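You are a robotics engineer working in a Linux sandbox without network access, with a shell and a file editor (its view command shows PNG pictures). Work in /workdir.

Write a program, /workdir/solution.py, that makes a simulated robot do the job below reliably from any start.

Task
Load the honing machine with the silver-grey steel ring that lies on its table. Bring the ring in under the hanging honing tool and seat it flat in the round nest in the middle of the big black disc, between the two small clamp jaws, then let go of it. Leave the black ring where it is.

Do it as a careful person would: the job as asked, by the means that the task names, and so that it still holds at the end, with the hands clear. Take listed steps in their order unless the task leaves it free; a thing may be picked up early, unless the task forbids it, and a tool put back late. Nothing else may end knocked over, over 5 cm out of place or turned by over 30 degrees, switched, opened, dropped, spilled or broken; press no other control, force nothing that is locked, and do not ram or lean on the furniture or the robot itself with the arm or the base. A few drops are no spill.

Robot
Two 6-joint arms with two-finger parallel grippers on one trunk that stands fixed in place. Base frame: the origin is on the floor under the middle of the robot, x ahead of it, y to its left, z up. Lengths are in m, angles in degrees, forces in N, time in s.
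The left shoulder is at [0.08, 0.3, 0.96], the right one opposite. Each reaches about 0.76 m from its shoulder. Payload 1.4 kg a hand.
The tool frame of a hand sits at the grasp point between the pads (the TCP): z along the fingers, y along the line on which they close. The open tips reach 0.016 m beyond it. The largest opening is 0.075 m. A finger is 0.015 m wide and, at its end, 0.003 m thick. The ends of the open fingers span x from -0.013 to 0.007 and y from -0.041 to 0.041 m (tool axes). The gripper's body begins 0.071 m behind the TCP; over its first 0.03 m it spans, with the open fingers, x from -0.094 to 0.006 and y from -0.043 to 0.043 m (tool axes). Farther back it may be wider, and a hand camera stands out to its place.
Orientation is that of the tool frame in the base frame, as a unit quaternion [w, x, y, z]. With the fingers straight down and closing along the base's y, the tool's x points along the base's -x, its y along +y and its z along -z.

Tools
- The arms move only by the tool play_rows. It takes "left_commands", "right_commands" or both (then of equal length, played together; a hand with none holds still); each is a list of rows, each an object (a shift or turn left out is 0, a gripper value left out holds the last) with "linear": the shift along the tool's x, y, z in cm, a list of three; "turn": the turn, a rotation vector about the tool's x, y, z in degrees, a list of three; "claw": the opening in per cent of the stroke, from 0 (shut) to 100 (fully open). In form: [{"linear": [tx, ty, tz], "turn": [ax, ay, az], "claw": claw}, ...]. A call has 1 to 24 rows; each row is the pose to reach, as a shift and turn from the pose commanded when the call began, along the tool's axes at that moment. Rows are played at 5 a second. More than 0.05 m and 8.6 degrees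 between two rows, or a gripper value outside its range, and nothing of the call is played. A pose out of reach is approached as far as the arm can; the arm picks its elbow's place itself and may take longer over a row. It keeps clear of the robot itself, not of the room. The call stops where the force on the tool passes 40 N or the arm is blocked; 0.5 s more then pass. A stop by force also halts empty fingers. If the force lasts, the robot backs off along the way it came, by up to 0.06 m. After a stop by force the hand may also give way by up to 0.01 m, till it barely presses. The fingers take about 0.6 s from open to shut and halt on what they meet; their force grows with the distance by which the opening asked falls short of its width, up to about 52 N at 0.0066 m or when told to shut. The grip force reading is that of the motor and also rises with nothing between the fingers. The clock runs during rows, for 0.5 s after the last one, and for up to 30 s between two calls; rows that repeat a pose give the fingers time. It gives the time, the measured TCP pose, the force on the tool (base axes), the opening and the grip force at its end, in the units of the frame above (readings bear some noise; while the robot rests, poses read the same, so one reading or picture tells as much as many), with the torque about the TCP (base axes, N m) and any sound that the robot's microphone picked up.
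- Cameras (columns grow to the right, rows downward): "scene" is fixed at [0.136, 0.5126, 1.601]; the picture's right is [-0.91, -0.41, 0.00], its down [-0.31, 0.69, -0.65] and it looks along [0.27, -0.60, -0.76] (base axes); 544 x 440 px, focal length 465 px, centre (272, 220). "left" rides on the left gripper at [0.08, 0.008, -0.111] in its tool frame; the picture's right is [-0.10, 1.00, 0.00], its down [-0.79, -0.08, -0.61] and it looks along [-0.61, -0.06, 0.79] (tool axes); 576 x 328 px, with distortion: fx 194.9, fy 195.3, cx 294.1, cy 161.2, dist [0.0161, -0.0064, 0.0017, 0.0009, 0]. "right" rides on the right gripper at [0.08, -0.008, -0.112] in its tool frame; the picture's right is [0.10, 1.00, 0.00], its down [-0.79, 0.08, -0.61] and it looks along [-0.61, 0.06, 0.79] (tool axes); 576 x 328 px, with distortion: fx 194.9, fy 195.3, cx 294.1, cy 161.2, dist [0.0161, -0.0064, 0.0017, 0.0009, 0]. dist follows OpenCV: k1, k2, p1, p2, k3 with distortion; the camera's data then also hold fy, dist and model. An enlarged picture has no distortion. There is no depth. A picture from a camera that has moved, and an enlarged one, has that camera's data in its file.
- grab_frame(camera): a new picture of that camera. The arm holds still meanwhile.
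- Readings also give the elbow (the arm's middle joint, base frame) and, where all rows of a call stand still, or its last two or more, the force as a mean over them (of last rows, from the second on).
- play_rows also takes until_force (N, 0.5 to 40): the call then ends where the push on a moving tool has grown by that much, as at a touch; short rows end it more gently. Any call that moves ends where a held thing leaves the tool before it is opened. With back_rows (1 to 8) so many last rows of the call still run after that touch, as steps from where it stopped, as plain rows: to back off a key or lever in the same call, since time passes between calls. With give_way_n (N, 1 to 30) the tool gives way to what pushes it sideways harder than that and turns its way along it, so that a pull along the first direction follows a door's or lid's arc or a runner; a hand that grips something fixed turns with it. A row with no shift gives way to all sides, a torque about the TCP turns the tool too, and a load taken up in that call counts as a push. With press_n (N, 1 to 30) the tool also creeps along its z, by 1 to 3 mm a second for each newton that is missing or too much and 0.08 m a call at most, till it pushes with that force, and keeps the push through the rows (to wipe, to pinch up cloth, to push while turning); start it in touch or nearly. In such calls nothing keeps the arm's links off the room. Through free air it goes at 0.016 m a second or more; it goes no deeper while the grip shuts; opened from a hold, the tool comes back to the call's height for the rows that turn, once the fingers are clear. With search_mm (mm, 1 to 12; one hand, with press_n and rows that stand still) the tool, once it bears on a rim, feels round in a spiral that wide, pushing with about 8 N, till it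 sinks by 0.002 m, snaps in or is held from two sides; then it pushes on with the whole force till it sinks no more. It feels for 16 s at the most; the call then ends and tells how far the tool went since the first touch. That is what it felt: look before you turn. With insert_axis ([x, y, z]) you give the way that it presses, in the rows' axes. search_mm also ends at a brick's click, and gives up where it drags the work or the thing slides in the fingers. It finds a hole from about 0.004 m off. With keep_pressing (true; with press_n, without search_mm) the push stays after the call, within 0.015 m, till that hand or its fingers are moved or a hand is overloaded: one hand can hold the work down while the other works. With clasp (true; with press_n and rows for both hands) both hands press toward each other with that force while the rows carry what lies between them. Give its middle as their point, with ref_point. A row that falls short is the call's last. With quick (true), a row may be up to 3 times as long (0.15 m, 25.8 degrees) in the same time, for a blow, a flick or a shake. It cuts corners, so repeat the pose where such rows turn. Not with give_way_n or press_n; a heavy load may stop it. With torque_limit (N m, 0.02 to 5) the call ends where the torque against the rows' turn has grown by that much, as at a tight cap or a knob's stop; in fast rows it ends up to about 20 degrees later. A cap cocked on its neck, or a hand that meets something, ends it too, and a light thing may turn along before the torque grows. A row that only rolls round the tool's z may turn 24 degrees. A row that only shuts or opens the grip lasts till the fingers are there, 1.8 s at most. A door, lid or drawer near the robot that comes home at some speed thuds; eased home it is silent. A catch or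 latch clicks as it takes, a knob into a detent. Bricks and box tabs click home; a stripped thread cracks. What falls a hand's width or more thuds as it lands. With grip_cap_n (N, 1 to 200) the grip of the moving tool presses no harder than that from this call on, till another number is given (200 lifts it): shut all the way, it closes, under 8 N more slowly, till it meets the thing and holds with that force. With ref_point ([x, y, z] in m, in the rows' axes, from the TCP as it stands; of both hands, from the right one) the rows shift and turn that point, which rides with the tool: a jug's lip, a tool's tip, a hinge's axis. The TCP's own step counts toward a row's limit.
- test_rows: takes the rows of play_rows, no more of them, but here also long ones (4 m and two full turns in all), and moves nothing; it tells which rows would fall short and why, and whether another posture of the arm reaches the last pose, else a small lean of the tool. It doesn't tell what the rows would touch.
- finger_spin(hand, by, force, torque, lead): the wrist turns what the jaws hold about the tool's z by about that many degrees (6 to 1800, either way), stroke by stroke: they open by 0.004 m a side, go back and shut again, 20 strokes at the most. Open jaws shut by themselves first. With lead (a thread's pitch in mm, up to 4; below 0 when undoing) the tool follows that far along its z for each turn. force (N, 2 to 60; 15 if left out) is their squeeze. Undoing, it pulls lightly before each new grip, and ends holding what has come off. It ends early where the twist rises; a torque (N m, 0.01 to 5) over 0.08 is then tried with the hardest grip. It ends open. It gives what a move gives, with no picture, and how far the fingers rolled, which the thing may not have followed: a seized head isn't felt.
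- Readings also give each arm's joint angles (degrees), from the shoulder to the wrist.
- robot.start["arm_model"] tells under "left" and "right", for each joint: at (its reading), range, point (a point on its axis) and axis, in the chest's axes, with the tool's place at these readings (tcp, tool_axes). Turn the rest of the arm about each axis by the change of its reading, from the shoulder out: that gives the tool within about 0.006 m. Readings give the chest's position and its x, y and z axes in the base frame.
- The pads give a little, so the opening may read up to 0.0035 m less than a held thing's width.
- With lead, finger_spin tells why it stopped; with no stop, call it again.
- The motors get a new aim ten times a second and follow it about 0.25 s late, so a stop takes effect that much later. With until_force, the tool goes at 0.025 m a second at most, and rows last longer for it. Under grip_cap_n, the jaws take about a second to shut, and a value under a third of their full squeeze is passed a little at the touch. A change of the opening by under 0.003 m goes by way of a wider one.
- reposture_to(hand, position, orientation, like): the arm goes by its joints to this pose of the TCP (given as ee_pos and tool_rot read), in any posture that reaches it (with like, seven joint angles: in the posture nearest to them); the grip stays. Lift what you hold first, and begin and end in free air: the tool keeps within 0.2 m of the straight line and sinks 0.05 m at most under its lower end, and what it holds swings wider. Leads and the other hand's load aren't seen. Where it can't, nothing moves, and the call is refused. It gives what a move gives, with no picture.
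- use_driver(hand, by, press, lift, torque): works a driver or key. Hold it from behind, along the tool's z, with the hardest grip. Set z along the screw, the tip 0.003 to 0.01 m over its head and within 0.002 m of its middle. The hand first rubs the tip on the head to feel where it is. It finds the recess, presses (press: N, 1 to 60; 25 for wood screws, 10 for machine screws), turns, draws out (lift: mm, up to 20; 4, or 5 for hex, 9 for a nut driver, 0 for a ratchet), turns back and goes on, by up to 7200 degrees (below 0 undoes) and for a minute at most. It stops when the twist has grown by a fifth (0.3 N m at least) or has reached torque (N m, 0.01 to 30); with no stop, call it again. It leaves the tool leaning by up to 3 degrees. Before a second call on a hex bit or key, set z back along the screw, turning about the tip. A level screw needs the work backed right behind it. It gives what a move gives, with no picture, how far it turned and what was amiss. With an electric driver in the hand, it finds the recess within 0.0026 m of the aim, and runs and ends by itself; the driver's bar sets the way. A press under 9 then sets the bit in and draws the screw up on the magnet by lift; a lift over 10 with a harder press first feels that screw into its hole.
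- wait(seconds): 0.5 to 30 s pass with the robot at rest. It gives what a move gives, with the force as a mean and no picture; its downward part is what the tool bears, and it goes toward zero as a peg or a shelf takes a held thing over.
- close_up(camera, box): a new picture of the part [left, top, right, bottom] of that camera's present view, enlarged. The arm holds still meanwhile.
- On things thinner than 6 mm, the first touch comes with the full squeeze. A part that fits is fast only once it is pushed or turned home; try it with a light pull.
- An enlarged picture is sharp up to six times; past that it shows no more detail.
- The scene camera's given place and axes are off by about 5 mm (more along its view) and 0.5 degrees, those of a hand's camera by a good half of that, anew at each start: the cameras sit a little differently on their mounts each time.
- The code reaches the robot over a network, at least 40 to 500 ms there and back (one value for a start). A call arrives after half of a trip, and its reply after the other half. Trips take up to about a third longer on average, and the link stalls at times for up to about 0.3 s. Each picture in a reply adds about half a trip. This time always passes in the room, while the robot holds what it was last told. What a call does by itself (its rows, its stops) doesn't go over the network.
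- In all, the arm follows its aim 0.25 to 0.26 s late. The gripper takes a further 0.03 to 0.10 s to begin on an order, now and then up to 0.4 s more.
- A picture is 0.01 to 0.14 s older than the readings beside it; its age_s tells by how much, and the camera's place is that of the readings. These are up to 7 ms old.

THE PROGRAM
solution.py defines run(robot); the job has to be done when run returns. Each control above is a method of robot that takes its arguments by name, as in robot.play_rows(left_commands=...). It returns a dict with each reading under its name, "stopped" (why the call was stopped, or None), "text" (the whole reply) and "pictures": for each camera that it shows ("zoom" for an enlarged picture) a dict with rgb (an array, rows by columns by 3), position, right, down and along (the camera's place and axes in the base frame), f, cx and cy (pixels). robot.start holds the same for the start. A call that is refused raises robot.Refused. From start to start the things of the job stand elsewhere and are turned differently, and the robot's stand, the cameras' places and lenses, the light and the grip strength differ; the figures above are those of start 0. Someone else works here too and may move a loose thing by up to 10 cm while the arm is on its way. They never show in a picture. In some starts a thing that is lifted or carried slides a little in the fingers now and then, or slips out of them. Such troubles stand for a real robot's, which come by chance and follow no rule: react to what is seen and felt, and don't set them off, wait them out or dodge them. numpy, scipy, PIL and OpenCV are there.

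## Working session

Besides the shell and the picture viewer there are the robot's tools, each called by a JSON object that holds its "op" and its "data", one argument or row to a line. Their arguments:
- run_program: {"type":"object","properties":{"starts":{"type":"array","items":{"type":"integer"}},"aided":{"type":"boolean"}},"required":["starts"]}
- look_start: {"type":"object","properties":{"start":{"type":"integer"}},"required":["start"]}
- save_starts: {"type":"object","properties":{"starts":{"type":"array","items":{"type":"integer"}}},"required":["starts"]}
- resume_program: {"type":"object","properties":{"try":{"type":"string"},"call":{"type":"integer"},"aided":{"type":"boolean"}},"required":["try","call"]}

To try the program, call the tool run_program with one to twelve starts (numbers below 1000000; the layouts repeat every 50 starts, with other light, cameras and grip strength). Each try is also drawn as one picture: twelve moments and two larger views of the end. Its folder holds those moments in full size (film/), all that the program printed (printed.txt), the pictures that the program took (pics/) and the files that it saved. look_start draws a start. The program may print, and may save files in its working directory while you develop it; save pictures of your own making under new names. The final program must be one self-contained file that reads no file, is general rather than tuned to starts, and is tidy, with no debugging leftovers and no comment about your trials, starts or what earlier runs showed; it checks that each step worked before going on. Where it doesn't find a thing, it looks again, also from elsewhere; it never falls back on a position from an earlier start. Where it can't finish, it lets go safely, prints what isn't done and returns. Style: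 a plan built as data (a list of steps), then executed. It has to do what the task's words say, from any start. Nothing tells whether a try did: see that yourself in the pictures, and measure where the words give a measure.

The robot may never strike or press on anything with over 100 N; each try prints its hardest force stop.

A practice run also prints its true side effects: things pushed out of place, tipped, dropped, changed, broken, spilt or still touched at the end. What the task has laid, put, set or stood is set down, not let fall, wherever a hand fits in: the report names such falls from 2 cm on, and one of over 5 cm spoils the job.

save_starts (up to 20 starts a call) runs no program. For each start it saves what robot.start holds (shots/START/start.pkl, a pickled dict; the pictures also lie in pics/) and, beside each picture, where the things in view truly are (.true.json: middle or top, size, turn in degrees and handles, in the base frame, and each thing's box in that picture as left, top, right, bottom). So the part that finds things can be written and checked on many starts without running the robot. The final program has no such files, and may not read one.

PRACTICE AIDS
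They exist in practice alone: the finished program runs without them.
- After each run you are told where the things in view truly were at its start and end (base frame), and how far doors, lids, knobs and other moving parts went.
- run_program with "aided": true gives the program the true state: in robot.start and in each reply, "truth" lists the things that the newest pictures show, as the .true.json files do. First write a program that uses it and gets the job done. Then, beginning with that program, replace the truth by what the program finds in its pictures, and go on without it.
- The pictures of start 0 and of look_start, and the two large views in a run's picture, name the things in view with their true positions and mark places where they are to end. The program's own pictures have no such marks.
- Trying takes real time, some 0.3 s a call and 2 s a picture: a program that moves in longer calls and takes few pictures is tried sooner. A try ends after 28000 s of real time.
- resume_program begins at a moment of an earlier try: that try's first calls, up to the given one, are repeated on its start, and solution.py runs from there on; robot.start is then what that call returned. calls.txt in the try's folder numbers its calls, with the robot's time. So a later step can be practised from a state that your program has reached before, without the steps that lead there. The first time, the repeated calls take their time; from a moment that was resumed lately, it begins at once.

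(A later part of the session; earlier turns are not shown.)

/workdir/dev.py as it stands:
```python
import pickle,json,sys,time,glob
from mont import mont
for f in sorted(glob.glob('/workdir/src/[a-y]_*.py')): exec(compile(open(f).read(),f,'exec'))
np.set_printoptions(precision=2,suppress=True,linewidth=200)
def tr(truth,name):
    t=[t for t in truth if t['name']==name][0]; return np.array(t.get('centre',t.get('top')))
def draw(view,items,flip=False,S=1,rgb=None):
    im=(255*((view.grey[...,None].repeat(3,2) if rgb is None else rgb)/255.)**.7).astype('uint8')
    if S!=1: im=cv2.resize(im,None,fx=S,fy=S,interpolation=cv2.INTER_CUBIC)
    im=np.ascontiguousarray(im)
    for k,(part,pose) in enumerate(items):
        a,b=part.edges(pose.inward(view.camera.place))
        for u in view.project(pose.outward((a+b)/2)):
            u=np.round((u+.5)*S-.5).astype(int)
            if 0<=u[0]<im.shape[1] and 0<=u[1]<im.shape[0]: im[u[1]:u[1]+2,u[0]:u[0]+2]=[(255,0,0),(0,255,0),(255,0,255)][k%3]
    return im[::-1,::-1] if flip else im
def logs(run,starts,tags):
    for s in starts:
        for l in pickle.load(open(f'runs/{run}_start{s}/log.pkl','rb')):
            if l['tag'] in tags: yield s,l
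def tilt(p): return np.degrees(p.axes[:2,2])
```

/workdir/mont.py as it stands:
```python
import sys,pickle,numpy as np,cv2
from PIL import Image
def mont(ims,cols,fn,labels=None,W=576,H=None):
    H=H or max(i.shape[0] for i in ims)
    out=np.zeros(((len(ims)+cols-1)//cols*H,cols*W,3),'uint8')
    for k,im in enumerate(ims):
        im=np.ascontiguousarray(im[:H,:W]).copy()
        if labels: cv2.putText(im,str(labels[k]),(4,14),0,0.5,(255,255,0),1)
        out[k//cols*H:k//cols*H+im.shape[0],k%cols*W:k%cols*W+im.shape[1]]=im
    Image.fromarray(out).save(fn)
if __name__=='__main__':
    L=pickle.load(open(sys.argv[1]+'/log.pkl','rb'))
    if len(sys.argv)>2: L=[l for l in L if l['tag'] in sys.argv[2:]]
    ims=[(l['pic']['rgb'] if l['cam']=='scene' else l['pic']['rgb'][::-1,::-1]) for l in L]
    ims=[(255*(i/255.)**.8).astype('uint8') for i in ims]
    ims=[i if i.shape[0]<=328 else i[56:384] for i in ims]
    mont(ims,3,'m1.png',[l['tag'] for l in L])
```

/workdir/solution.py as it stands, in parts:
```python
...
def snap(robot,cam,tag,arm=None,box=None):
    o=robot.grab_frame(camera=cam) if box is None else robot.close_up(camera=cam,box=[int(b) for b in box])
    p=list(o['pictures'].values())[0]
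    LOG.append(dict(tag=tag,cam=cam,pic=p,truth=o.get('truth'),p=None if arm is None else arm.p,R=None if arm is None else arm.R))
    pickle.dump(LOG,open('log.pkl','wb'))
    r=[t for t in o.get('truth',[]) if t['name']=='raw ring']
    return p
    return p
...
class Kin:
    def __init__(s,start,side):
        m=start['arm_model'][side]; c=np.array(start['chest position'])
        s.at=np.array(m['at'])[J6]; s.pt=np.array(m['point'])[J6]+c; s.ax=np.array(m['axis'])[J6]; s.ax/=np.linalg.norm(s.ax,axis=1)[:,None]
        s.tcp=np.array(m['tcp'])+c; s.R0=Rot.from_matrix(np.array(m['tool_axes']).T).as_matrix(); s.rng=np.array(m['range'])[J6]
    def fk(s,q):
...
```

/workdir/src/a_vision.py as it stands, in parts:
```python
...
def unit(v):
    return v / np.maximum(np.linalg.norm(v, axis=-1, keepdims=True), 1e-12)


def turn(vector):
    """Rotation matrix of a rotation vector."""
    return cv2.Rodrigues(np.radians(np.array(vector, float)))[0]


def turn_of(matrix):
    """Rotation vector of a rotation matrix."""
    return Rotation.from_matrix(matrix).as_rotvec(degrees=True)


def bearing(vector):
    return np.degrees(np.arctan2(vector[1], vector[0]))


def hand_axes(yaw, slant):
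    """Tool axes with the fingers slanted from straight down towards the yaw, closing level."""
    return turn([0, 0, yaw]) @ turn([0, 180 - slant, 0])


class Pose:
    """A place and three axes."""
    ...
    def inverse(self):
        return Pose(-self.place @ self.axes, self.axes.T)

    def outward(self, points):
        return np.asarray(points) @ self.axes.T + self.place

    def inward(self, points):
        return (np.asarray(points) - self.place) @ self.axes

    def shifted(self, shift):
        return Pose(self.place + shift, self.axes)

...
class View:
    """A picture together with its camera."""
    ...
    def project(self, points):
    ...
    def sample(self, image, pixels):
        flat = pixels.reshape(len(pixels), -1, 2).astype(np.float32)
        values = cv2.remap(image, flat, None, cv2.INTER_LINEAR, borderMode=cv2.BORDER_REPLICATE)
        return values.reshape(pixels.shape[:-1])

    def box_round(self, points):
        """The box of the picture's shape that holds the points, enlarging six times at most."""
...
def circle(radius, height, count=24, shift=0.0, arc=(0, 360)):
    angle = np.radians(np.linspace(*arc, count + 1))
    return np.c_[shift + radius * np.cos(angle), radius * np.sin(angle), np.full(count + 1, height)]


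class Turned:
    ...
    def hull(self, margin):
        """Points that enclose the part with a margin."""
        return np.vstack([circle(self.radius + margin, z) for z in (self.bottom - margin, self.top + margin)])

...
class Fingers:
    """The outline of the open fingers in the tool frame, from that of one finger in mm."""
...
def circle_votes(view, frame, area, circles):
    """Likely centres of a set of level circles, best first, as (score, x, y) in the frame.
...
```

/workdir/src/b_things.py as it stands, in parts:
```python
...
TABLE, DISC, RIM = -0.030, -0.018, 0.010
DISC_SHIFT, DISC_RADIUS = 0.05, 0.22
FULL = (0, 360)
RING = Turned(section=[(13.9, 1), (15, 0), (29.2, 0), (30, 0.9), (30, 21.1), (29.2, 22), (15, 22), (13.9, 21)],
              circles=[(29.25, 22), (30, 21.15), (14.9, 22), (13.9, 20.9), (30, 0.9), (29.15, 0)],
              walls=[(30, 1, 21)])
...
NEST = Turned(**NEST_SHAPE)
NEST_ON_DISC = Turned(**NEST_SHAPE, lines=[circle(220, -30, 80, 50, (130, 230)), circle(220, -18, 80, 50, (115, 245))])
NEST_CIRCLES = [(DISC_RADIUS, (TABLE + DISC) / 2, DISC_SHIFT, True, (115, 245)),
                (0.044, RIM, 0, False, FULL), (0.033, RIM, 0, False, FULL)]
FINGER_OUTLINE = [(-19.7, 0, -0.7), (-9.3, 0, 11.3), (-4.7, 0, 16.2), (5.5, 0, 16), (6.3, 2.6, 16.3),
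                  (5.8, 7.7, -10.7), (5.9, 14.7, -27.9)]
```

View /workdir/m1.png

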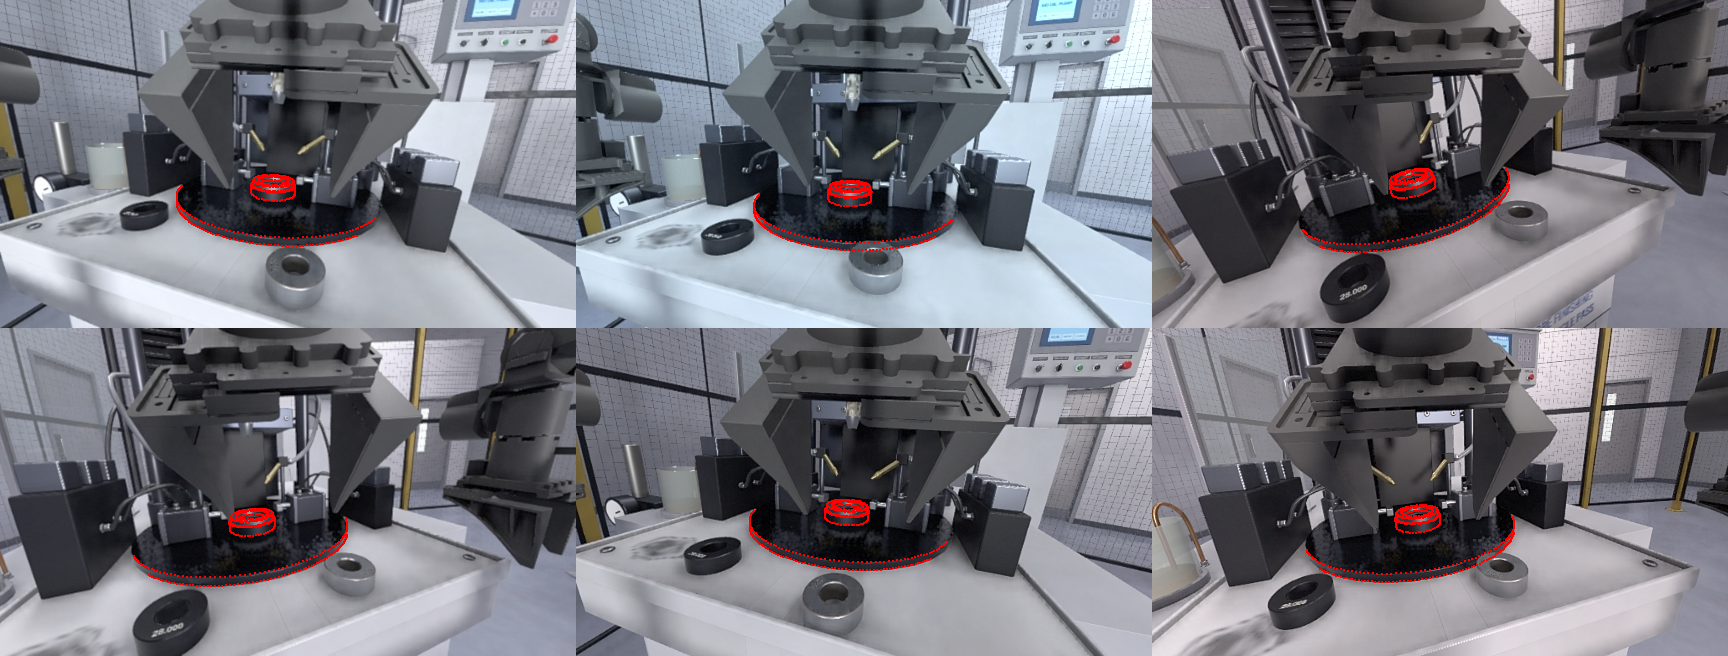

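```bash
cd /workdir; cat >> src/b_things.py <<'E'

# What the hand must keep clear of: boxes (two corners, mirrored in y) and upright drums (x, y, radius, bottom, top).
BOXES = [((-0.265, 0.0, -0.100), (0.300, 0.290, TABLE)),  # table
         ((-0.265, 0.0, -0.100), (-0.257, 0.290, -0.020)),  # its front lip
         ((-0.265, 0.282, -0.100), (0.300, 0.290, -0.020)),  # its side lips
         ((-0.013, 0.051, 0.010), (0.013, 0.080, 0.026)),  # clamp jaws
         ((-0.023, 0.080, DISC), (0.023, 0.220, 0.045)),  # clamp cylinders
         ((-0.090, 0.215, TABLE), (0.070, 0.290, 0.080)),  # valve blocks
         ((0.030, 0.037, 0.058), (0.070, 0.140, 0.120))]  # oil nozzles
DRUMS = [(DISC_SHIFT, 0.0, DISC_RADIUS, TABLE, DISC),  # disc
         (0.0, 0.0, 0.013, 0.162, 0.400)]  # honing tool
NEST_DRUM = (0.0, 0.0, NEST.radius, DISC, RIM)

# The hand, in mm in the tool frame; a finger's y counts from its pad.
TIP = np.array([0.0055, 0.0, 0.016])
FINGER_EDGES = [[(6, 0, 16), (6, 3, 16), (6, 8, -11), (6, 15, -28), (6, 26, -55)],
                [(-5, 0, 16), (-20, 0, -1), (-50, 0, -35)]]
BODY = list(product((-94, -50, 6), (-43, -14, 0, 14, 43), (-71, -101)))
CAMERA_CASE = list(product((-11, 11), (-11, 11), (-22, 0)))


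def room(points, drums):
    """The least distance of these points, in the machine's frame, from the machine and further drums."""
    mirrored = np.c_[points[:, 0], np.abs(points[:, 1]), points[:, 2]]
    gaps = [np.maximum(low - mirrored, mirrored - high) for low, high in np.array(BOXES)]
    gaps += [np.c_[np.hypot(points[:, 0] - x, points[:, 1] - y) - radius,
                   np.maximum(bottom - points[:, 2], points[:, 2] - top)]
             for x, y, radius, bottom, top in DRUMS + drums]
    return min((np.linalg.norm(gap.clip(0), axis=1) + gap.max(1).clip(None, 0)).min() for gap in gaps)


def hold(slant, past):
    """The hand's pose in a ring's frame: lower tip corners at half height, this far past its middle."""
    axes = hand_axes(0, slant)
    return Pose([past, 0, RING.top - 0.0105] - axes @ TIP, axes)


def ring_candidates(view, machine):
    """Poses of the rings that seem to lie on the table or on the disc, each with its support."""
    found = []
    for floor, area in ((TABLE, ((-0.25, 0.0), (-0.28, 0.28))), (DISC, ((-0.18, 0.12), (-0.2, 0.2)))):
        circles = [(0.0143, floor + RING.top, 0, True, FULL), (0.0297, floor + RING.top, 0, False, FULL),
                   (RING.radius, floor, 0, False, FULL)]
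        spots = [(x, y) for score, x, y in circle_votes(view, machine, area, circles)
                 if score > 0.3 and np.hypot(x, y) > 0.06
                 and (np.hypot(x - DISC_SHIFT, y) < DISC_RADIUS) == (floor == DISC)]
        found += [fit(view, RING, machine @ Pose([x, y, floor]), 0.003, 2) for x, y in spots[:3]]
    return sorted((c for c in found if c[1] > 0.45), key=lambda c: -c[1])


def brightness(view, ring):
    """How light a ring's upper face and near wall look."""
    side = bearing(ring.inward(view.camera.place))
    points = np.vstack([circle(0.022, RING.top), circle(RING.radius, RING.top / 2, arc=(side - 60, side + 60))])
    return np.percentile(view.sample(view.grey, view.project(ring.outward(points))), 70)


def table_brightness(view, machine):
    pixels = view.project(machine.outward(np.linspace([-0.225, -0.25, TABLE], [-0.225, 0.25, TABLE], 40)))
    return np.percentile(view.sample(view.grey, pixels), 70)


E
cat > src/c_arm.py <<'E'
# ----------------------------------------------------------------------------------------- the arm

OPEN, SHUT = 0.075, 0.045
RING_WEIGHT = 3.7


class Setback(Exception):
    """A step did not work; the job goes on from the step named."""

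    def __init__(self, what, resume):
        super().__init__(what)
        self.resume = resume


class Arm:
    """One arm with its hand camera.

    The joints are soft, so each is aimed past its goal by what load and friction will take off.
    """

    JOINTS = [0, 1, 3, 4, 5, 6]
    STIFFNESS = np.radians([55.0, 55.0, 53.0, 9.2, 9.2, 9.2])  # N m per degree
    FRICTION = np.array([0.2, 0.7, 0.65, 0.6, 0.3, 0.3])  # degrees by which a joint trails
    ELBOW, STRAIGHTEST = 2, 22.0

    def __init__(self, robot, side):
        self.robot, self.side = robot, side
        model, chest = robot.start["arm_model"][side], np.array(robot.start["chest position"])
        self.home = np.array(model["at"])[self.JOINTS]
        self.pivots = np.array(model["point"])[self.JOINTS] + chest
        self.hinges = unit(np.array(model["axis"])[self.JOINTS])
        self.home_pose = Pose(model["tcp"] + chest, turn(turn_of(np.array(model["tool_axes"]).T)))
        self.aim, self.load = self.home.copy(), 0.0
        self.take(robot.start)
        self.lens = View(robot.start["pictures"][side])
        self.mount = self.pose.inverse() @ self.lens.camera
        self.mount_error = np.zeros(3)

    def take(self, reply):
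        w, x, y, z = reply[f"{self.side}_tool_rot"]
        self.pose = Pose(reply[f"{self.side}_ee_pos"], Rotation.from_quat([x, y, z, w]).as_matrix())
        self.joints = np.array(reply[f"{self.side}_joint angles"])[self.JOINTS]
        self.opening = reply[f"{self.side}_grip_width"]

    def forward(self, joints):
        """The tool's pose at these joint angles, and how it moves with each of them."""
        link, hinges, pivots = Pose(np.zeros(3)), [], []
        for pivot, hinge, angle in zip(self.pivots, self.hinges, joints - self.home):
            hinges.append(link.axes @ hinge)
            pivots.append(link.outward(pivot))
            axes = turn(hinge * angle)
            link = link @ Pose(pivot - axes @ pivot, axes)
        pose = link @ self.home_pose
        return pose, np.vstack([np.cross(hinges, pose.place - np.array(pivots)).T, np.array(hinges).T])

    def solve(self, goal, joints, firmness=0.06):
        """Joint angles for a pose. At the end of the reach the axes give way, the less the firmer."""
        joints, weights = np.array(joints), np.repeat([1.0, firmness], 3)
        for _ in range(60):
            pose, jac = self.forward(joints)
            miss = weights * np.r_[goal.place - pose.place, np.radians(turn_of(goal.axes @ pose.axes.T))]
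            jac = jac * weights[:, None]
            step = np.degrees(np.linalg.lstsq(jac, miss, rcond=1e-4)[0])
            if joints[self.ELBOW] + step[self.ELBOW] < self.STRAIGHTEST and joints[self.ELBOW] <= self.STRAIGHTEST:
                jac[:, self.ELBOW] = 0
                step = np.degrees(np.linalg.lstsq(jac, miss, rcond=1e-4)[0])
            joints += step / max(1.0, np.abs(step).max() / 15)
            joints[self.ELBOW] = max(joints[self.ELBOW], self.STRAIGHTEST)
            if np.abs(step).max() < 0.01:
                break
        return joints

    def heading(self, place):
        """The yaw in which the arm stretches out towards a place."""
        return bearing(place - self.pivots[0])

    def spare_reach(self, goal):
        """How much farther than this pose the arm can reach, up to 0.03 m."""
        beyond = goal.shifted(0.03 * unit((goal.place - self.pivots[0]) * [1, 1, 0]))
        reached = self.forward(self.solve(beyond, self.joints, firmness=3.0))[0]
        return 0.03 - np.linalg.norm(beyond.place - reached.place)

    def points(self, opening):
        """Points all over the hand, in the tool frame."""
        finger = np.vstack([np.linspace(a, b, 5) for edge in FINGER_EDGES for a, b in zip(edge, edge[1:])])
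        finger = finger / 1000 + [0, opening / 2, 0]
        case = self.mount.outward(np.array(CAMERA_CASE) / 1000)
        return np.vstack([finger, finger * [1, -1, 1], np.array(BODY) / 1000, case])

    def sag(self, joints, load):
        """By how much each joint gives under this share of the ring's weight."""
        pose, jac = self.forward(joints)
        force = -load * RING_WEIGHT * UP
        return jac.T @ np.r_[force, np.cross(pose.axes[:, 2] * 0.011, force)] / self.STIFFNESS

    def play(self, aims, opening=None):
        """Send the joints through these aims; tells why the arm was stopped, if it was."""
        claw = {} if opening is None else {"claw": 100 * opening / OPEN}
        for first in range(0, len(aims), 24):
            origin = self.forward(self.aim)[0].inverse()
            poses = [origin @ self.forward(aim)[0] for aim in aims[first:first + 24]]
            rows = [{"linear": (100 * p.place).tolist(), "turn": turn_of(p.axes).tolist(), **claw} for p in poses]
            reply = self.robot.play_rows(**{f"{self.side}_commands": rows})
            self.aim = aims[first:first + 24][-1]
            self.take(reply)
            if reply["stopped"]:
                return reply["stopped"]
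        return None

    def move(self, goal, pace=0.025, load=None, afresh=False):
        """Go straight to a pose at up to pace per row, ending with this share of the ring's weight.

        What the joints lag beyond the model is made up for, unless the move starts afresh.
        """
        start, load = self.pose, self.load if load is None else load
        shift, swing = goal.place - start.place, turn_of(goal.axes @ start.axes.T)
        length = max(np.linalg.norm(shift) / pace, np.linalg.norm(swing) / 6, 3 * abs(load - self.load))
        count = max(2, int(np.ceil(1.6 * length)))
        joints = self.joints
        lag = self.aim - joints + self.sag(joints, self.load)
        lead = lag.clip(-self.FRICTION, self.FRICTION)
        extra = lag - lead
        kept = 0 * extra if afresh else extra.clip(-1.5 * self.FRICTION, 1.5 * self.FRICTION)
        aims = []
        for share in (1 - np.cos(np.linspace(0, np.pi, count + 1)[1:])) / 2:
            following = self.solve(Pose(start.place + share * shift, turn(share * swing) @ start.axes), joints)
            lead = (lead + 4 * (following - joints)).clip(-self.FRICTION, self.FRICTION)
            joints = following
            aims.append(joints + lead + extra + share * (kept - extra)
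                        - self.sag(joints, self.load + share * (load - self.load)))
        self.load = load
        return self.play(aims + aims[-1:] * 2)

    def settle(self, goal, within=0.002, tries=3, **how):
        """Move to a pose and correct until the readings agree with it."""
        stopped = self.move(goal, **how)
        for _ in range(tries):
            if stopped or np.linalg.norm(goal.place - self.pose.place) < within:
                break
            stopped = self.move(goal)
        return stopped

    def set_fingers(self, opening):
        return self.play([self.aim] * 4, opening)

    def look(self, points=None):
        """A picture from the hand's camera, enlarged round the points if any are given."""
        shift = self.pose.axes @ self.mount_error
        if points is None:
            return View(self.robot.grab_frame(camera=self.side)["pictures"][self.side], shift)
        self.lens.camera = (self.pose @ self.mount).shifted(shift)
        return View(self.robot.close_up(camera=self.side, box=self.lens.box_round(points))["pictures"]["zoom"], shift)


E
cat > src/d_job.py <<'E'
# ----------------------------------------------------------------------------------------- the job

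CARRY, HOVER = 0.026, 0.015  # heights of the ring over the nest's floor
LOOKOUTS = [(-0.28, 0.0, 0.10, 38), (-0.26, -0.12, 0.14, 30), (-0.26, 0.12, 0.14, 30)]  # x, y, z, slant


class Job:
    """What is known so far, and the steps.

    Poses are kept in the frame of the arm's readings, as the hand's camera last saw them.
    """

    def __init__(self, robot):
        self.robot = robot
        self.arm = self.machine = self.ring = self.held = self.grip = self.seat = None
        self.others = []

    # Choosing poses

    def room_at(self, hands, opening, drums):
        points = self.arm.points(opening)
        return room(np.vstack([hand.outward(points) for hand in hands]), self.others + drums)

    def best_seat(self, held, leans=(0, -2, 2, -4, 4)):
        """The ring's pose in the nest that leaves the hand the most room and reach, and how much."""
        options = []
        heading = self.arm.heading(self.machine.place)
        for lean, share in product(leans, (1.0, 0.8, 0.6, 0.4, 0.2)):
            seat = Pose([0, 0, 0], turn([0, 0, share * heading]) @ turn([0, lean, 0]))
            hand = seat @ held.inverse()
            space = self.room_at([hand, hand.shifted(CARRY * UP)], 0.066, [])
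            reach = self.arm.spare_reach(self.machine @ hand.shifted(RIM * UP))
            options.append((min(space, reach, 0.008) + 0.05 * min(space, reach) - 0.001 * abs(lean), seat))
        return max(options, key=lambda option: option[0])

    def best_grip(self):
        """The hand's pose in the ring's frame: fit for the nest if the place where the ring lies allows it."""
        past = 0.002 if self.arm.spare_reach(self.machine @ Pose([0, 0, 0], turn([0, 0, self.arm.heading(self.machine.place)])) @ hold(62, 0.002)) > 0.005 else 0.0
        ring, heading = self.machine.inverse() @ self.ring, self.arm.heading(self.ring.place)
        options = []
        for slant in (*range(35, 58, 3), *range(58, 67)):
            merit = self.best_seat(hold(slant, past).inverse(), leans=(0,))[0]
            for swing in range(-60, 61, 10):
                grip = Pose([0, 0, 0], turn([0, 0, heading + swing])) @ hold(slant, past)
                hand = ring @ grip
                space = self.room_at([hand, hand.shifted(0.03 * UP)], OPEN, [NEST_DRUM] if np.hypot(*ring.place[:2]) > 0.02 else [])
                options.append((min(space, 0.006) * 4 + min(space, 0.01) + max(merit, -0.01) - 5e-5 * abs(swing + 0.3 * heading), space, grip))
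        for _, space, grip in sorted(options, key=lambda option: -option[0]):
            if space > 0 and self.arm.spare_reach(self.ring @ grip) > 0.003:
                return grip
        raise Setback("there is no room to grip the ring", "look over the table")

    # Looking

    def see_nest(self, place_spread, tilt_spread, view=None, behind=()):
        view = view or self.arm.look(self.machine.outward(NEST.hull(2 * place_spread + 0.005)))
        machine, support = fit(view, NEST, self.machine, place_spread, tilt_spread, behind)
        if support > 0.45:
            self.machine = machine
        return support > 0.45

    def see_ring(self, guess, place_spread, tilt_spread, behind=()):
        view = self.arm.look(guess.outward(RING.hull(2 * place_spread + 0.005)))
        ring, support = fit(view, RING, guess, place_spread, tilt_spread, behind)
        return ring if support > 0.45 else None

    def see_ring_and_nest(self, place_spread, tilt_spread):
        """Look at the held ring and the nest in one picture; gives the ring in the machine's frame."""
        guess = self.arm.pose @ self.held
        view = self.arm.look(np.vstack([guess.outward(RING.hull(0.006)), self.machine.outward(NEST.hull(0.004 + place_spread))]))
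        ring, support = fit(view, RING, guess, 0.002, 2, [(NEST, self.machine)])
        if support < 0.4:
            raise Setback("the ring is not where it was in the fingers", "check the hold")
        self.held = self.arm.pose.inverse() @ ring
        if not self.see_nest(place_spread, tilt_spread, view, [(RING, ring)]):
            raise Setback("the nest is not seen from close by", "bring the ring before the nest")
        return self.machine.inverse() @ ring

    # Moving

    def go(self, goal, settle=False, **how):
        stopped = self.arm.settle(goal, **how) if settle else self.arm.move(goal, **how)
        if self.held is not None and not self.gripping():
            raise Setback("the ring has left the fingers", "look over the table")
        if stopped:
            raise Setback(f"the arm was stopped: {stopped}", "look over the table")

    def gripping(self):
        return abs(self.arm.opening - 2 * RING.radius) < 0.004

    def carry(self, ring, **how):
        """Bring the held ring to a pose in the machine's frame."""
        self.go(self.machine @ ring @ self.held.inverse(), **how)

    # Steps

    def find_nest(self):
        view = View(self.robot.grab_frame(camera="scene")["pictures"]["scene"])
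        score, x, y = circle_votes(view, Pose([0, 0, 0.89]), ((0.45, 0.95), (-0.35, 0.35)), NEST_CIRCLES)[0]
        self.machine, support = fit(view, NEST, Pose([x, y, 0.89]), 0.004, 0.3)
        if score < 0.5 or support < 0.4:
            raise Setback("the nest is not seen", "find the nest")

    def choose_arm(self):
        self.arm = arm = Arm(self.robot, "left" if self.machine.place[1] > 0 else "right")
        fingers = Fingers(arm.opening, FINGER_OUTLINE)
        view = arm.look(arm.pose.outward(fingers.starts * [1.3, 1.2, 1.3]))
        seen, support = fit(view, fingers, arm.pose, 0.003, 0.01)
        if support < 0.5:
            raise Setback("the fingertips are not seen", "choose the arm")
        arm.mount_error = -arm.pose.inward(seen.place)

    def survey(self):
        arm = self.arm
        self.held, arm.load = None, 0.0
        if arm.pose.place[2] < self.machine.place[2] + 0.07:
            self.go(arm.pose.shifted(UP * (self.machine.place[2] + 0.09 - arm.pose.place[2])), afresh=True)
        for x, y, z, slant in LOOKOUTS:
            place = self.machine.place + [x, y + (0.03 if arm.side == "left" else -0.04), z]
            self.go(Pose(place, hand_axes(bearing(self.machine.place - place), slant)), pace=0.035, afresh=True)
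            view = arm.look()
            machine, support = max((fit(view, NEST_ON_DISC, self.machine.shifted(dz * UP), 0.016, 3)
                                    for dz in (0.005, -0.01, -0.025)), key=lambda f: f[1])
            if support < 0.52:
                continue
            self.machine = machine
            white = table_brightness(view, machine)
            rings = [(ring, brightness(view, ring) / white) for ring, _ in ring_candidates(view, machine)]
            self.others = [(*machine.inward(ring.place)[:2], RING.radius, TABLE, machine.inward(ring.place)[2] + RING.top)
                           for ring, shade in rings if shade < 0.25]
            for ring, shade in rings:
                if shade >= 0.25:
                    self.ring = self.see_ring(ring, 0.004, 3)
                    if self.ring is not None:
                        return
        raise Setback("the silver ring is not seen", "look over the table")

    def line_up(self):
        self.grip = self.best_grip()
        back = self.ring.axes @ unit(self.grip.axes[:, 2] * [1, 1, 0])
        for height, distance, spread in ((0.06, 0.02, 0.006), (0.035, 0.005, 0.003)):
            self.go((self.ring @ self.grip).shifted(height * self.ring.axes[:, 2] - distance * back))
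            ring = self.see_ring(self.ring, spread, 2)
            if ring is None:
                raise Setback("the ring is no longer where it was", "look over the table")
            self.machine = ring @ self.ring.inverse() @ self.machine
            self.ring = ring

    def grip_ring(self):
        self.go(self.ring @ self.grip, settle=True, pace=0.012)
        self.arm.set_fingers(SHUT)
        if not self.gripping():
            raise Setback("the fingers missed the ring", "look over the table")
        self.held = hold_frame(self.arm.pose.inverse() @ self.ring)

    def lift(self):
        self.go(self.arm.pose, load=0.9)
        ring = self.machine.inverse() @ self.arm.pose @ self.held
        self.carry(ring.shifted((CARRY - ring.place[2]) * UP), load=1.0, pace=0.015, settle=True, within=0.006)

    def check_hold(self):
        ring = self.see_ring(self.arm.pose @ self.held, 0.004, 4)
        if ring is None:
            raise Setback("the ring is not seen in the fingers", "check the hold")
        self.held = hold_frame(self.arm.pose.inverse() @ ring)
        merit, self.seat = self.best_seat(self.held)

    def bring_before(self):
        self.carry(self.seat.shifted(CARRY * UP - 0.075 * self.seat.axes[:, 0]), pace=0.02, settle=True, within=0.006)
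        self.see_ring_and_nest(0.007, 2)
        merit, self.seat = self.best_seat(self.held)

    def centre(self):
        self.carry(self.seat.shifted(CARRY * UP), pace=0.012)
        self.see_ring_and_nest(0.003, 1)
        for _ in range(6):
            self.carry(self.seat.shifted(HOVER * UP), pace=0.008)
            ring = self.see_ring_and_nest(0.0015, 1)
            if np.hypot(*ring.place[:2]) < 0.0015:
                break

    def lower(self):
        self.carry(self.seat.shifted(-0.002 * UP), pace=0.005)
        self.go(self.arm.pose, load=0.0)
        ring = self.see_ring_and_nest(0.0015, 1)
        if ring.place[2] > 0.004:
            self.carry(self.seat.shifted(HOVER * UP), load=1.0, afresh=True)
            raise Setback("the ring has not gone into the nest", "centre the ring over the nest")

    def let_go(self):
        self.arm.set_fingers(0.068)
        self.held = None
        self.go(self.arm.pose.shifted(self.machine.axes @ (0.03 * UP - 0.03 * self.seat.axes[:, 0])), pace=0.01, afresh=True)
        self.arm.set_fingers(OPEN)

    def check_seat(self):
        self.go(self.machine @ self.seat @ Pose([-0.10, 0, 0.08], hand_axes(0, 50)))
        view = self.arm.look(self.machine.outward(NEST.hull(0.015)))
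        seen = self.see_nest(0.004, 1.5, view, [(RING, self.machine)])
        ring, support = fit(view, RING, self.machine, 0.003, 3, [(NEST, self.machine)])
        ring = self.machine.inverse() @ ring
        if not (seen and support > 0.45 and np.linalg.norm(ring.place) < 0.004 and ring.tilt() < 3):
            raise Setback("the ring does not lie flat in the nest", "withdraw")

    def withdraw(self):
        self.go(self.machine @ self.seat @ Pose([-0.25, 0, 0.12], hand_axes(0, 40)))


def hold_frame(held):
    """A ring's pose in the tool frame, turned about its own axis so that x points away from the hand."""
    up = held.axes[:, 2]
    ahead = unit(np.cross([0, 1, 0], up))
    return Pose(held.place, np.c_[ahead, np.cross(up, ahead), up])


Step = namedtuple("Step", "name action")
PLAN = [Step("find the nest", Job.find_nest),
        Step("choose the arm", Job.choose_arm),
        Step("look over the table", Job.survey),
        Step("line up with the ring", Job.line_up),
        Step("grip the ring", Job.grip_ring),
        Step("lift the ring", Job.lift),
        Step("check the hold", Job.check_hold),
        Step("bring the ring before the nest", Job.bring_before),
        Step("centre the ring over the nest", Job.centre),
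        Step("lower the ring into the nest", Job.lower),
        Step("let go", Job.let_go),
        Step("check the seat", Job.check_seat),
        Step("withdraw", Job.withdraw)]


def run(robot):
    job, names = Job(robot), [step.name for step in PLAN]
    index, setbacks = 0, 0
    while index < len(PLAN):
        try:
            PLAN[index].action(job)
            index += 1
        except Setback as setback:
            print(f"{names[index]}: {setback}")
            setbacks += 1
            if setbacks > 4:
                return
            index = names.index(setback.resume)
E
cat > src/z_debug.py <<'E'


# ================= development logging only =================
import pickle, time
np.set_printoptions(precision=1, suppress=True, linewidth=220)
LOG = []
STATE = dict(step='', truth=None, t=0, job=None)
def _ang(R):
    y, r, p = Rotation.from_matrix(R).as_euler('ZXY', degrees=True); return np.array([y, (180 - p + 180) % 360 - 180, r])
def _truth():
    T = STATE['truth']
    if not T: return ''
    r = [t for t in T if t['name'] == 'raw ring']; n = STATE.get('nest')
    if not r or n is None: return ''
    return f"TRUE ring {1000*(np.array(r[0]['centre'])-n-[0,0,.011])} tilt {r[0].get('tilt')}"
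class Spy:
    def __init__(s, robot):
        s._r = robot; s.start = robot.start; s.Refused = robot.Refused; s.note(robot.start)
    def note(s, o):
        STATE['truth'] = o.get('truth') or STATE['truth']; STATE['t'] = o.get('t', STATE['t']); STATE['reply'] = o if 't' in o else STATE.get('reply')
        for t in o.get('truth') or []:
            if t['name'] == 'honing nest': STATE['nest'] = np.array(t['top'])
    def __getattr__(s, k):
        f = getattr(s._r, k)
        def g(**kw):
            STATE['calls'] = STATE.get('calls', 0) + 1
            o = f(**kw); s.note(o)
            if o.get('stopped'): print('      STOPPED', o['stopped'], '|', o['text'][:600])
            elif 'sound' in o.get('text', '').lower() or 'heard' in o.get('text', '').lower(): print('      SOUND', o['text'][-200:])
            for c, p in (o.get('pictures') or {}).items():
                LOG.append(dict(tag=STATE['step'][:22], cam=kw.get('camera'), pic=p, truth=o.get('truth'), fits=[], call=STATE['calls']))
            return o
        return g
_fit = fit
def fit(view, part, guess, a, b, behind=()):
    pose, sup = _fit(view, part, guess, a, b, behind)
    name = {id(RING): 'RING', id(NEST): 'NEST', id(NEST_ON_DISC): 'NEST_ON_DISC'}.get(id(part), 'FINGERS')
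    job = STATE['job']
    rel = 1000 * job.machine.inward(pose.place) if job.machine is not None else ''
    print(f"      fit {name} sup {sup:.2f} moved {1000*(pose.place-guess.place)} turned {turn_of(pose.axes@guess.axes.T)} in-machine {rel}")
    if LOG: LOG[-1]['fits'].append(dict(name=name, guess=(guess.place, guess.axes), pose=(pose.place, pose.axes), sup=sup, spread=(a, b), cam=view.camera.place, behind=[(o is RING, p.place, p.axes) for o, p in behind]))
    return pose, sup
_move = Arm.move
def move(self, goal, *a, **k):
    r = _move(self, goal, *a, **k)
    h = turn([0, 0, -self.heading(self.pose.place)]); job = STATE['job']; m = job.machine.inverse() @ self.pose
    print(f"    #{STATE['calls']} t{STATE['t']} miss {1000*h@(self.pose.place-goal.place)} {h@turn_of(self.pose.axes@goal.axes.T)} hand {1000*m.place} {_ang(m.axes)} lag {self.aim-self.joints+self.sag(self.joints,self.load)} elb {self.joints[2]} w {1000*self.opening:.1f} L{self.load}", _truth())
    return r
Arm.move = move
_srn = Job.see_ring_and_nest
def srn(self, *a):
    r = _srn(self, *a); h = self.held.inverse()
    print(f"    SEEN ring {1000*r.place} tilt {np.degrees(r.axes[:2,2])} tip {1000*h.outward(TIP)} {_ang(h.axes)}", _truth())
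    return r
Job.see_ring_and_nest = srn
_br = brightness
def brightness(view, ring):
    b = _br(view, ring); print(f"      brightness {b:.0f} white {table_brightness(view, STATE['job'].machine):.0f} at {1000*STATE['job'].machine.inward(ring.place)}"); return b
def _wrap(step):
    def f(job):
        STATE['step'] = step.name; STATE['job'] = job; print('==', step.name, 't', STATE['t'], 'call', STATE.get('calls', 0))
        r = step.action(job)
        if step.name == 'line up with the ring': print('    grip', _ang(job.grip.axes), 1000 * job.grip.outward(TIP))
        if step.name in ('check the hold', 'bring the ring before the nest') and job.held is not None:
            h = job.held.inverse(); print('    held tip', 1000 * h.outward(TIP), _ang(h.axes), 'merit %.1f' % (1000 * job.best_seat(job.held)[0]), 'seat', turn_of(job.seat.axes) if job.seat else None)
        return r
    return step._replace(action=f)
PLAN = [_wrap(s) for s in PLAN]
_run = run
def run(robot):
    try: _run(Spy(robot))
    finally: pickle.dump(LOG, open('log.pkl', 'wb'))
E
cat > build.sh <<'E'
#!/bin/sh
cd /workdir
if [ "$1" = final ]; then cat src/[a-y]_*.py > solution.py; else cat src/[a-z]_*.py > solution.py; fi
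python3 -c "import solution"
E
chmod +x build.sh; ./build.sh
cat > t8.py <<'E'
from dev import *
class R: pass
for s in (0,3,16,5,10):
    r=R(); r.start=pickle.load(open(f'shots/{s}/start.pkl','rb'));T=json.load(open(f'shots/{s}/pics/000_scene.true.json'))['things']
    n=tr(T,'honing nest');ring=tr(T,'raw ring')-[0,0,.011]
    j=Job(r);j.machine=Pose(n);j.arm=Arm(r,'left' if n[1]>0 else 'right');j.ring=Pose(ring)
    t=time.time();g=j.best_grip();print(s,n,Rotation.from_matrix(g.axes).as_euler('ZXY',degrees=True),1000*g.outward(TIP),time.time()-t)
    print([ (sl,round(1000*j.best_seat(hold(sl,.001).inverse(),(0,))[0],1),round(turn_of(j.best_seat(hold(sl,.001).inverse(),(0,))[1].axes)[2])) for sl in range(54,68,1)])
E
python3 t8.py
```

```text
0 [ 0.63 -0.03  0.89] [ 16.82   0.   119.  ] [ 1.91  0.58 11.5 ] 0.2907745838165283
[(54, np.float64(-2.2), 15), (55, np.float64(0.2), 20), (56, np.float64(2.6), 5), (57, np.float64(5.0), 5), (58, np.float64(7.4), 5), (59, np.float64(8.5), 5), (60, np.float64(8.5), 5), (61, np.float64(8.5), 5), (62, np.float64(8.4), 5), (63, np.float64(5.8), 10), (64, np.float64(2.7), 15), (65, np.float64(-0.3), 25), (66, np.float64(-3.4), 25), (67, np.float64(-6.0), 5)]
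3 [ 0.68 -0.03  0.89] [ 13.31   0.   119.  ] [ 1.95  0.46 11.5 ] 0.3611564636230469
[(54, np.float64(-2.2), 14), (55, np.float64(0.2), 19), (56, np.float64(2.6), 5), (57, np.float64(5.0), 9), (58, np.float64(7.4), 5), (59, np.float64(8.5), 5), (60, np.float64(8.5), 5), (61, np.float64(8.5), 5), (62, np.float64(8.4), 5), (63, np.float64(5.9), 9), (64, np.float64(2.8), 14), (65, np.float64(-0.3), 24), (66, np.float64(-3.3), 24), (67, np.float64(-5.7), 5)]
16 [0.73 0.02 0.89] [-26.81   0.   116.  ] [-0.   0.  11.5] 0.40308094024658203
[(54, np.float64(-33.1), -23), (55, np.float64(-28.9), -23), (56, np.float64(-24.8), -23), (57, np.float64(-20.8), -23), (58, np.float64(-16.8), -23), (59, np.float64(-12.9), -23), (60, np.float64(-9.0), -23), (61, np.float64(-5.2), -23), (62, np.float64(-1.5), -23), (63, np.float64(1.5), -18), (64, np.float64(1.9), -18), (65, np.float64(-1.2), -23), (66, np.float64(-4.3), -23), (67, np.float64(-5.3), -23)]
5 [0.68 0.02 0.89] [-31.3   0.  119. ] [ 1.71 -1.04 11.5 ] 0.34984374046325684
[(54, np.float64(-2.2), -15), (55, np.float64(0.2), -5), (56, np.float64(2.6), -19), (57, np.float64(5.0), -10), (58, np.float64(7.4), -10), (59, np.float64(8.5), -5), (60, np.float64(8.5), -5), (61, np.float64(8.5), -5), (62, np.float64(8.2), -5), (63, np.float64(5.2), -10), (64, np.float64(2.1), -15), (65, np.float64(-0.9), -24), (66, np.float64(-4.0), -24), (67, np.float64(-5.6), -24)]
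10 [0.68 0.02 0.89] [-30.92   0.   119.  ] [ 1.72 -1.03 11.5 ] 0.336437463760376
[(54, np.float64(-2.2), -15), (55, np.float64(0.2), -24), (56, np.float64(2.6), -5), (57, np.float64(5.0), -10), (58, np.float64(7.4), -10), (59, np.float64(8.5), -5), (60, np.float64(8.5), -5), (61, np.float64(8.5), -5), (62, np.float64(8.4), -5), (63, np.float64(5.9), -10), (64, np.float64(2.9), -15), (65, np.float64(-0.2), -24), (66, np.float64(-3.2), -24), (67, np.float64(-6.2), -24)]
```

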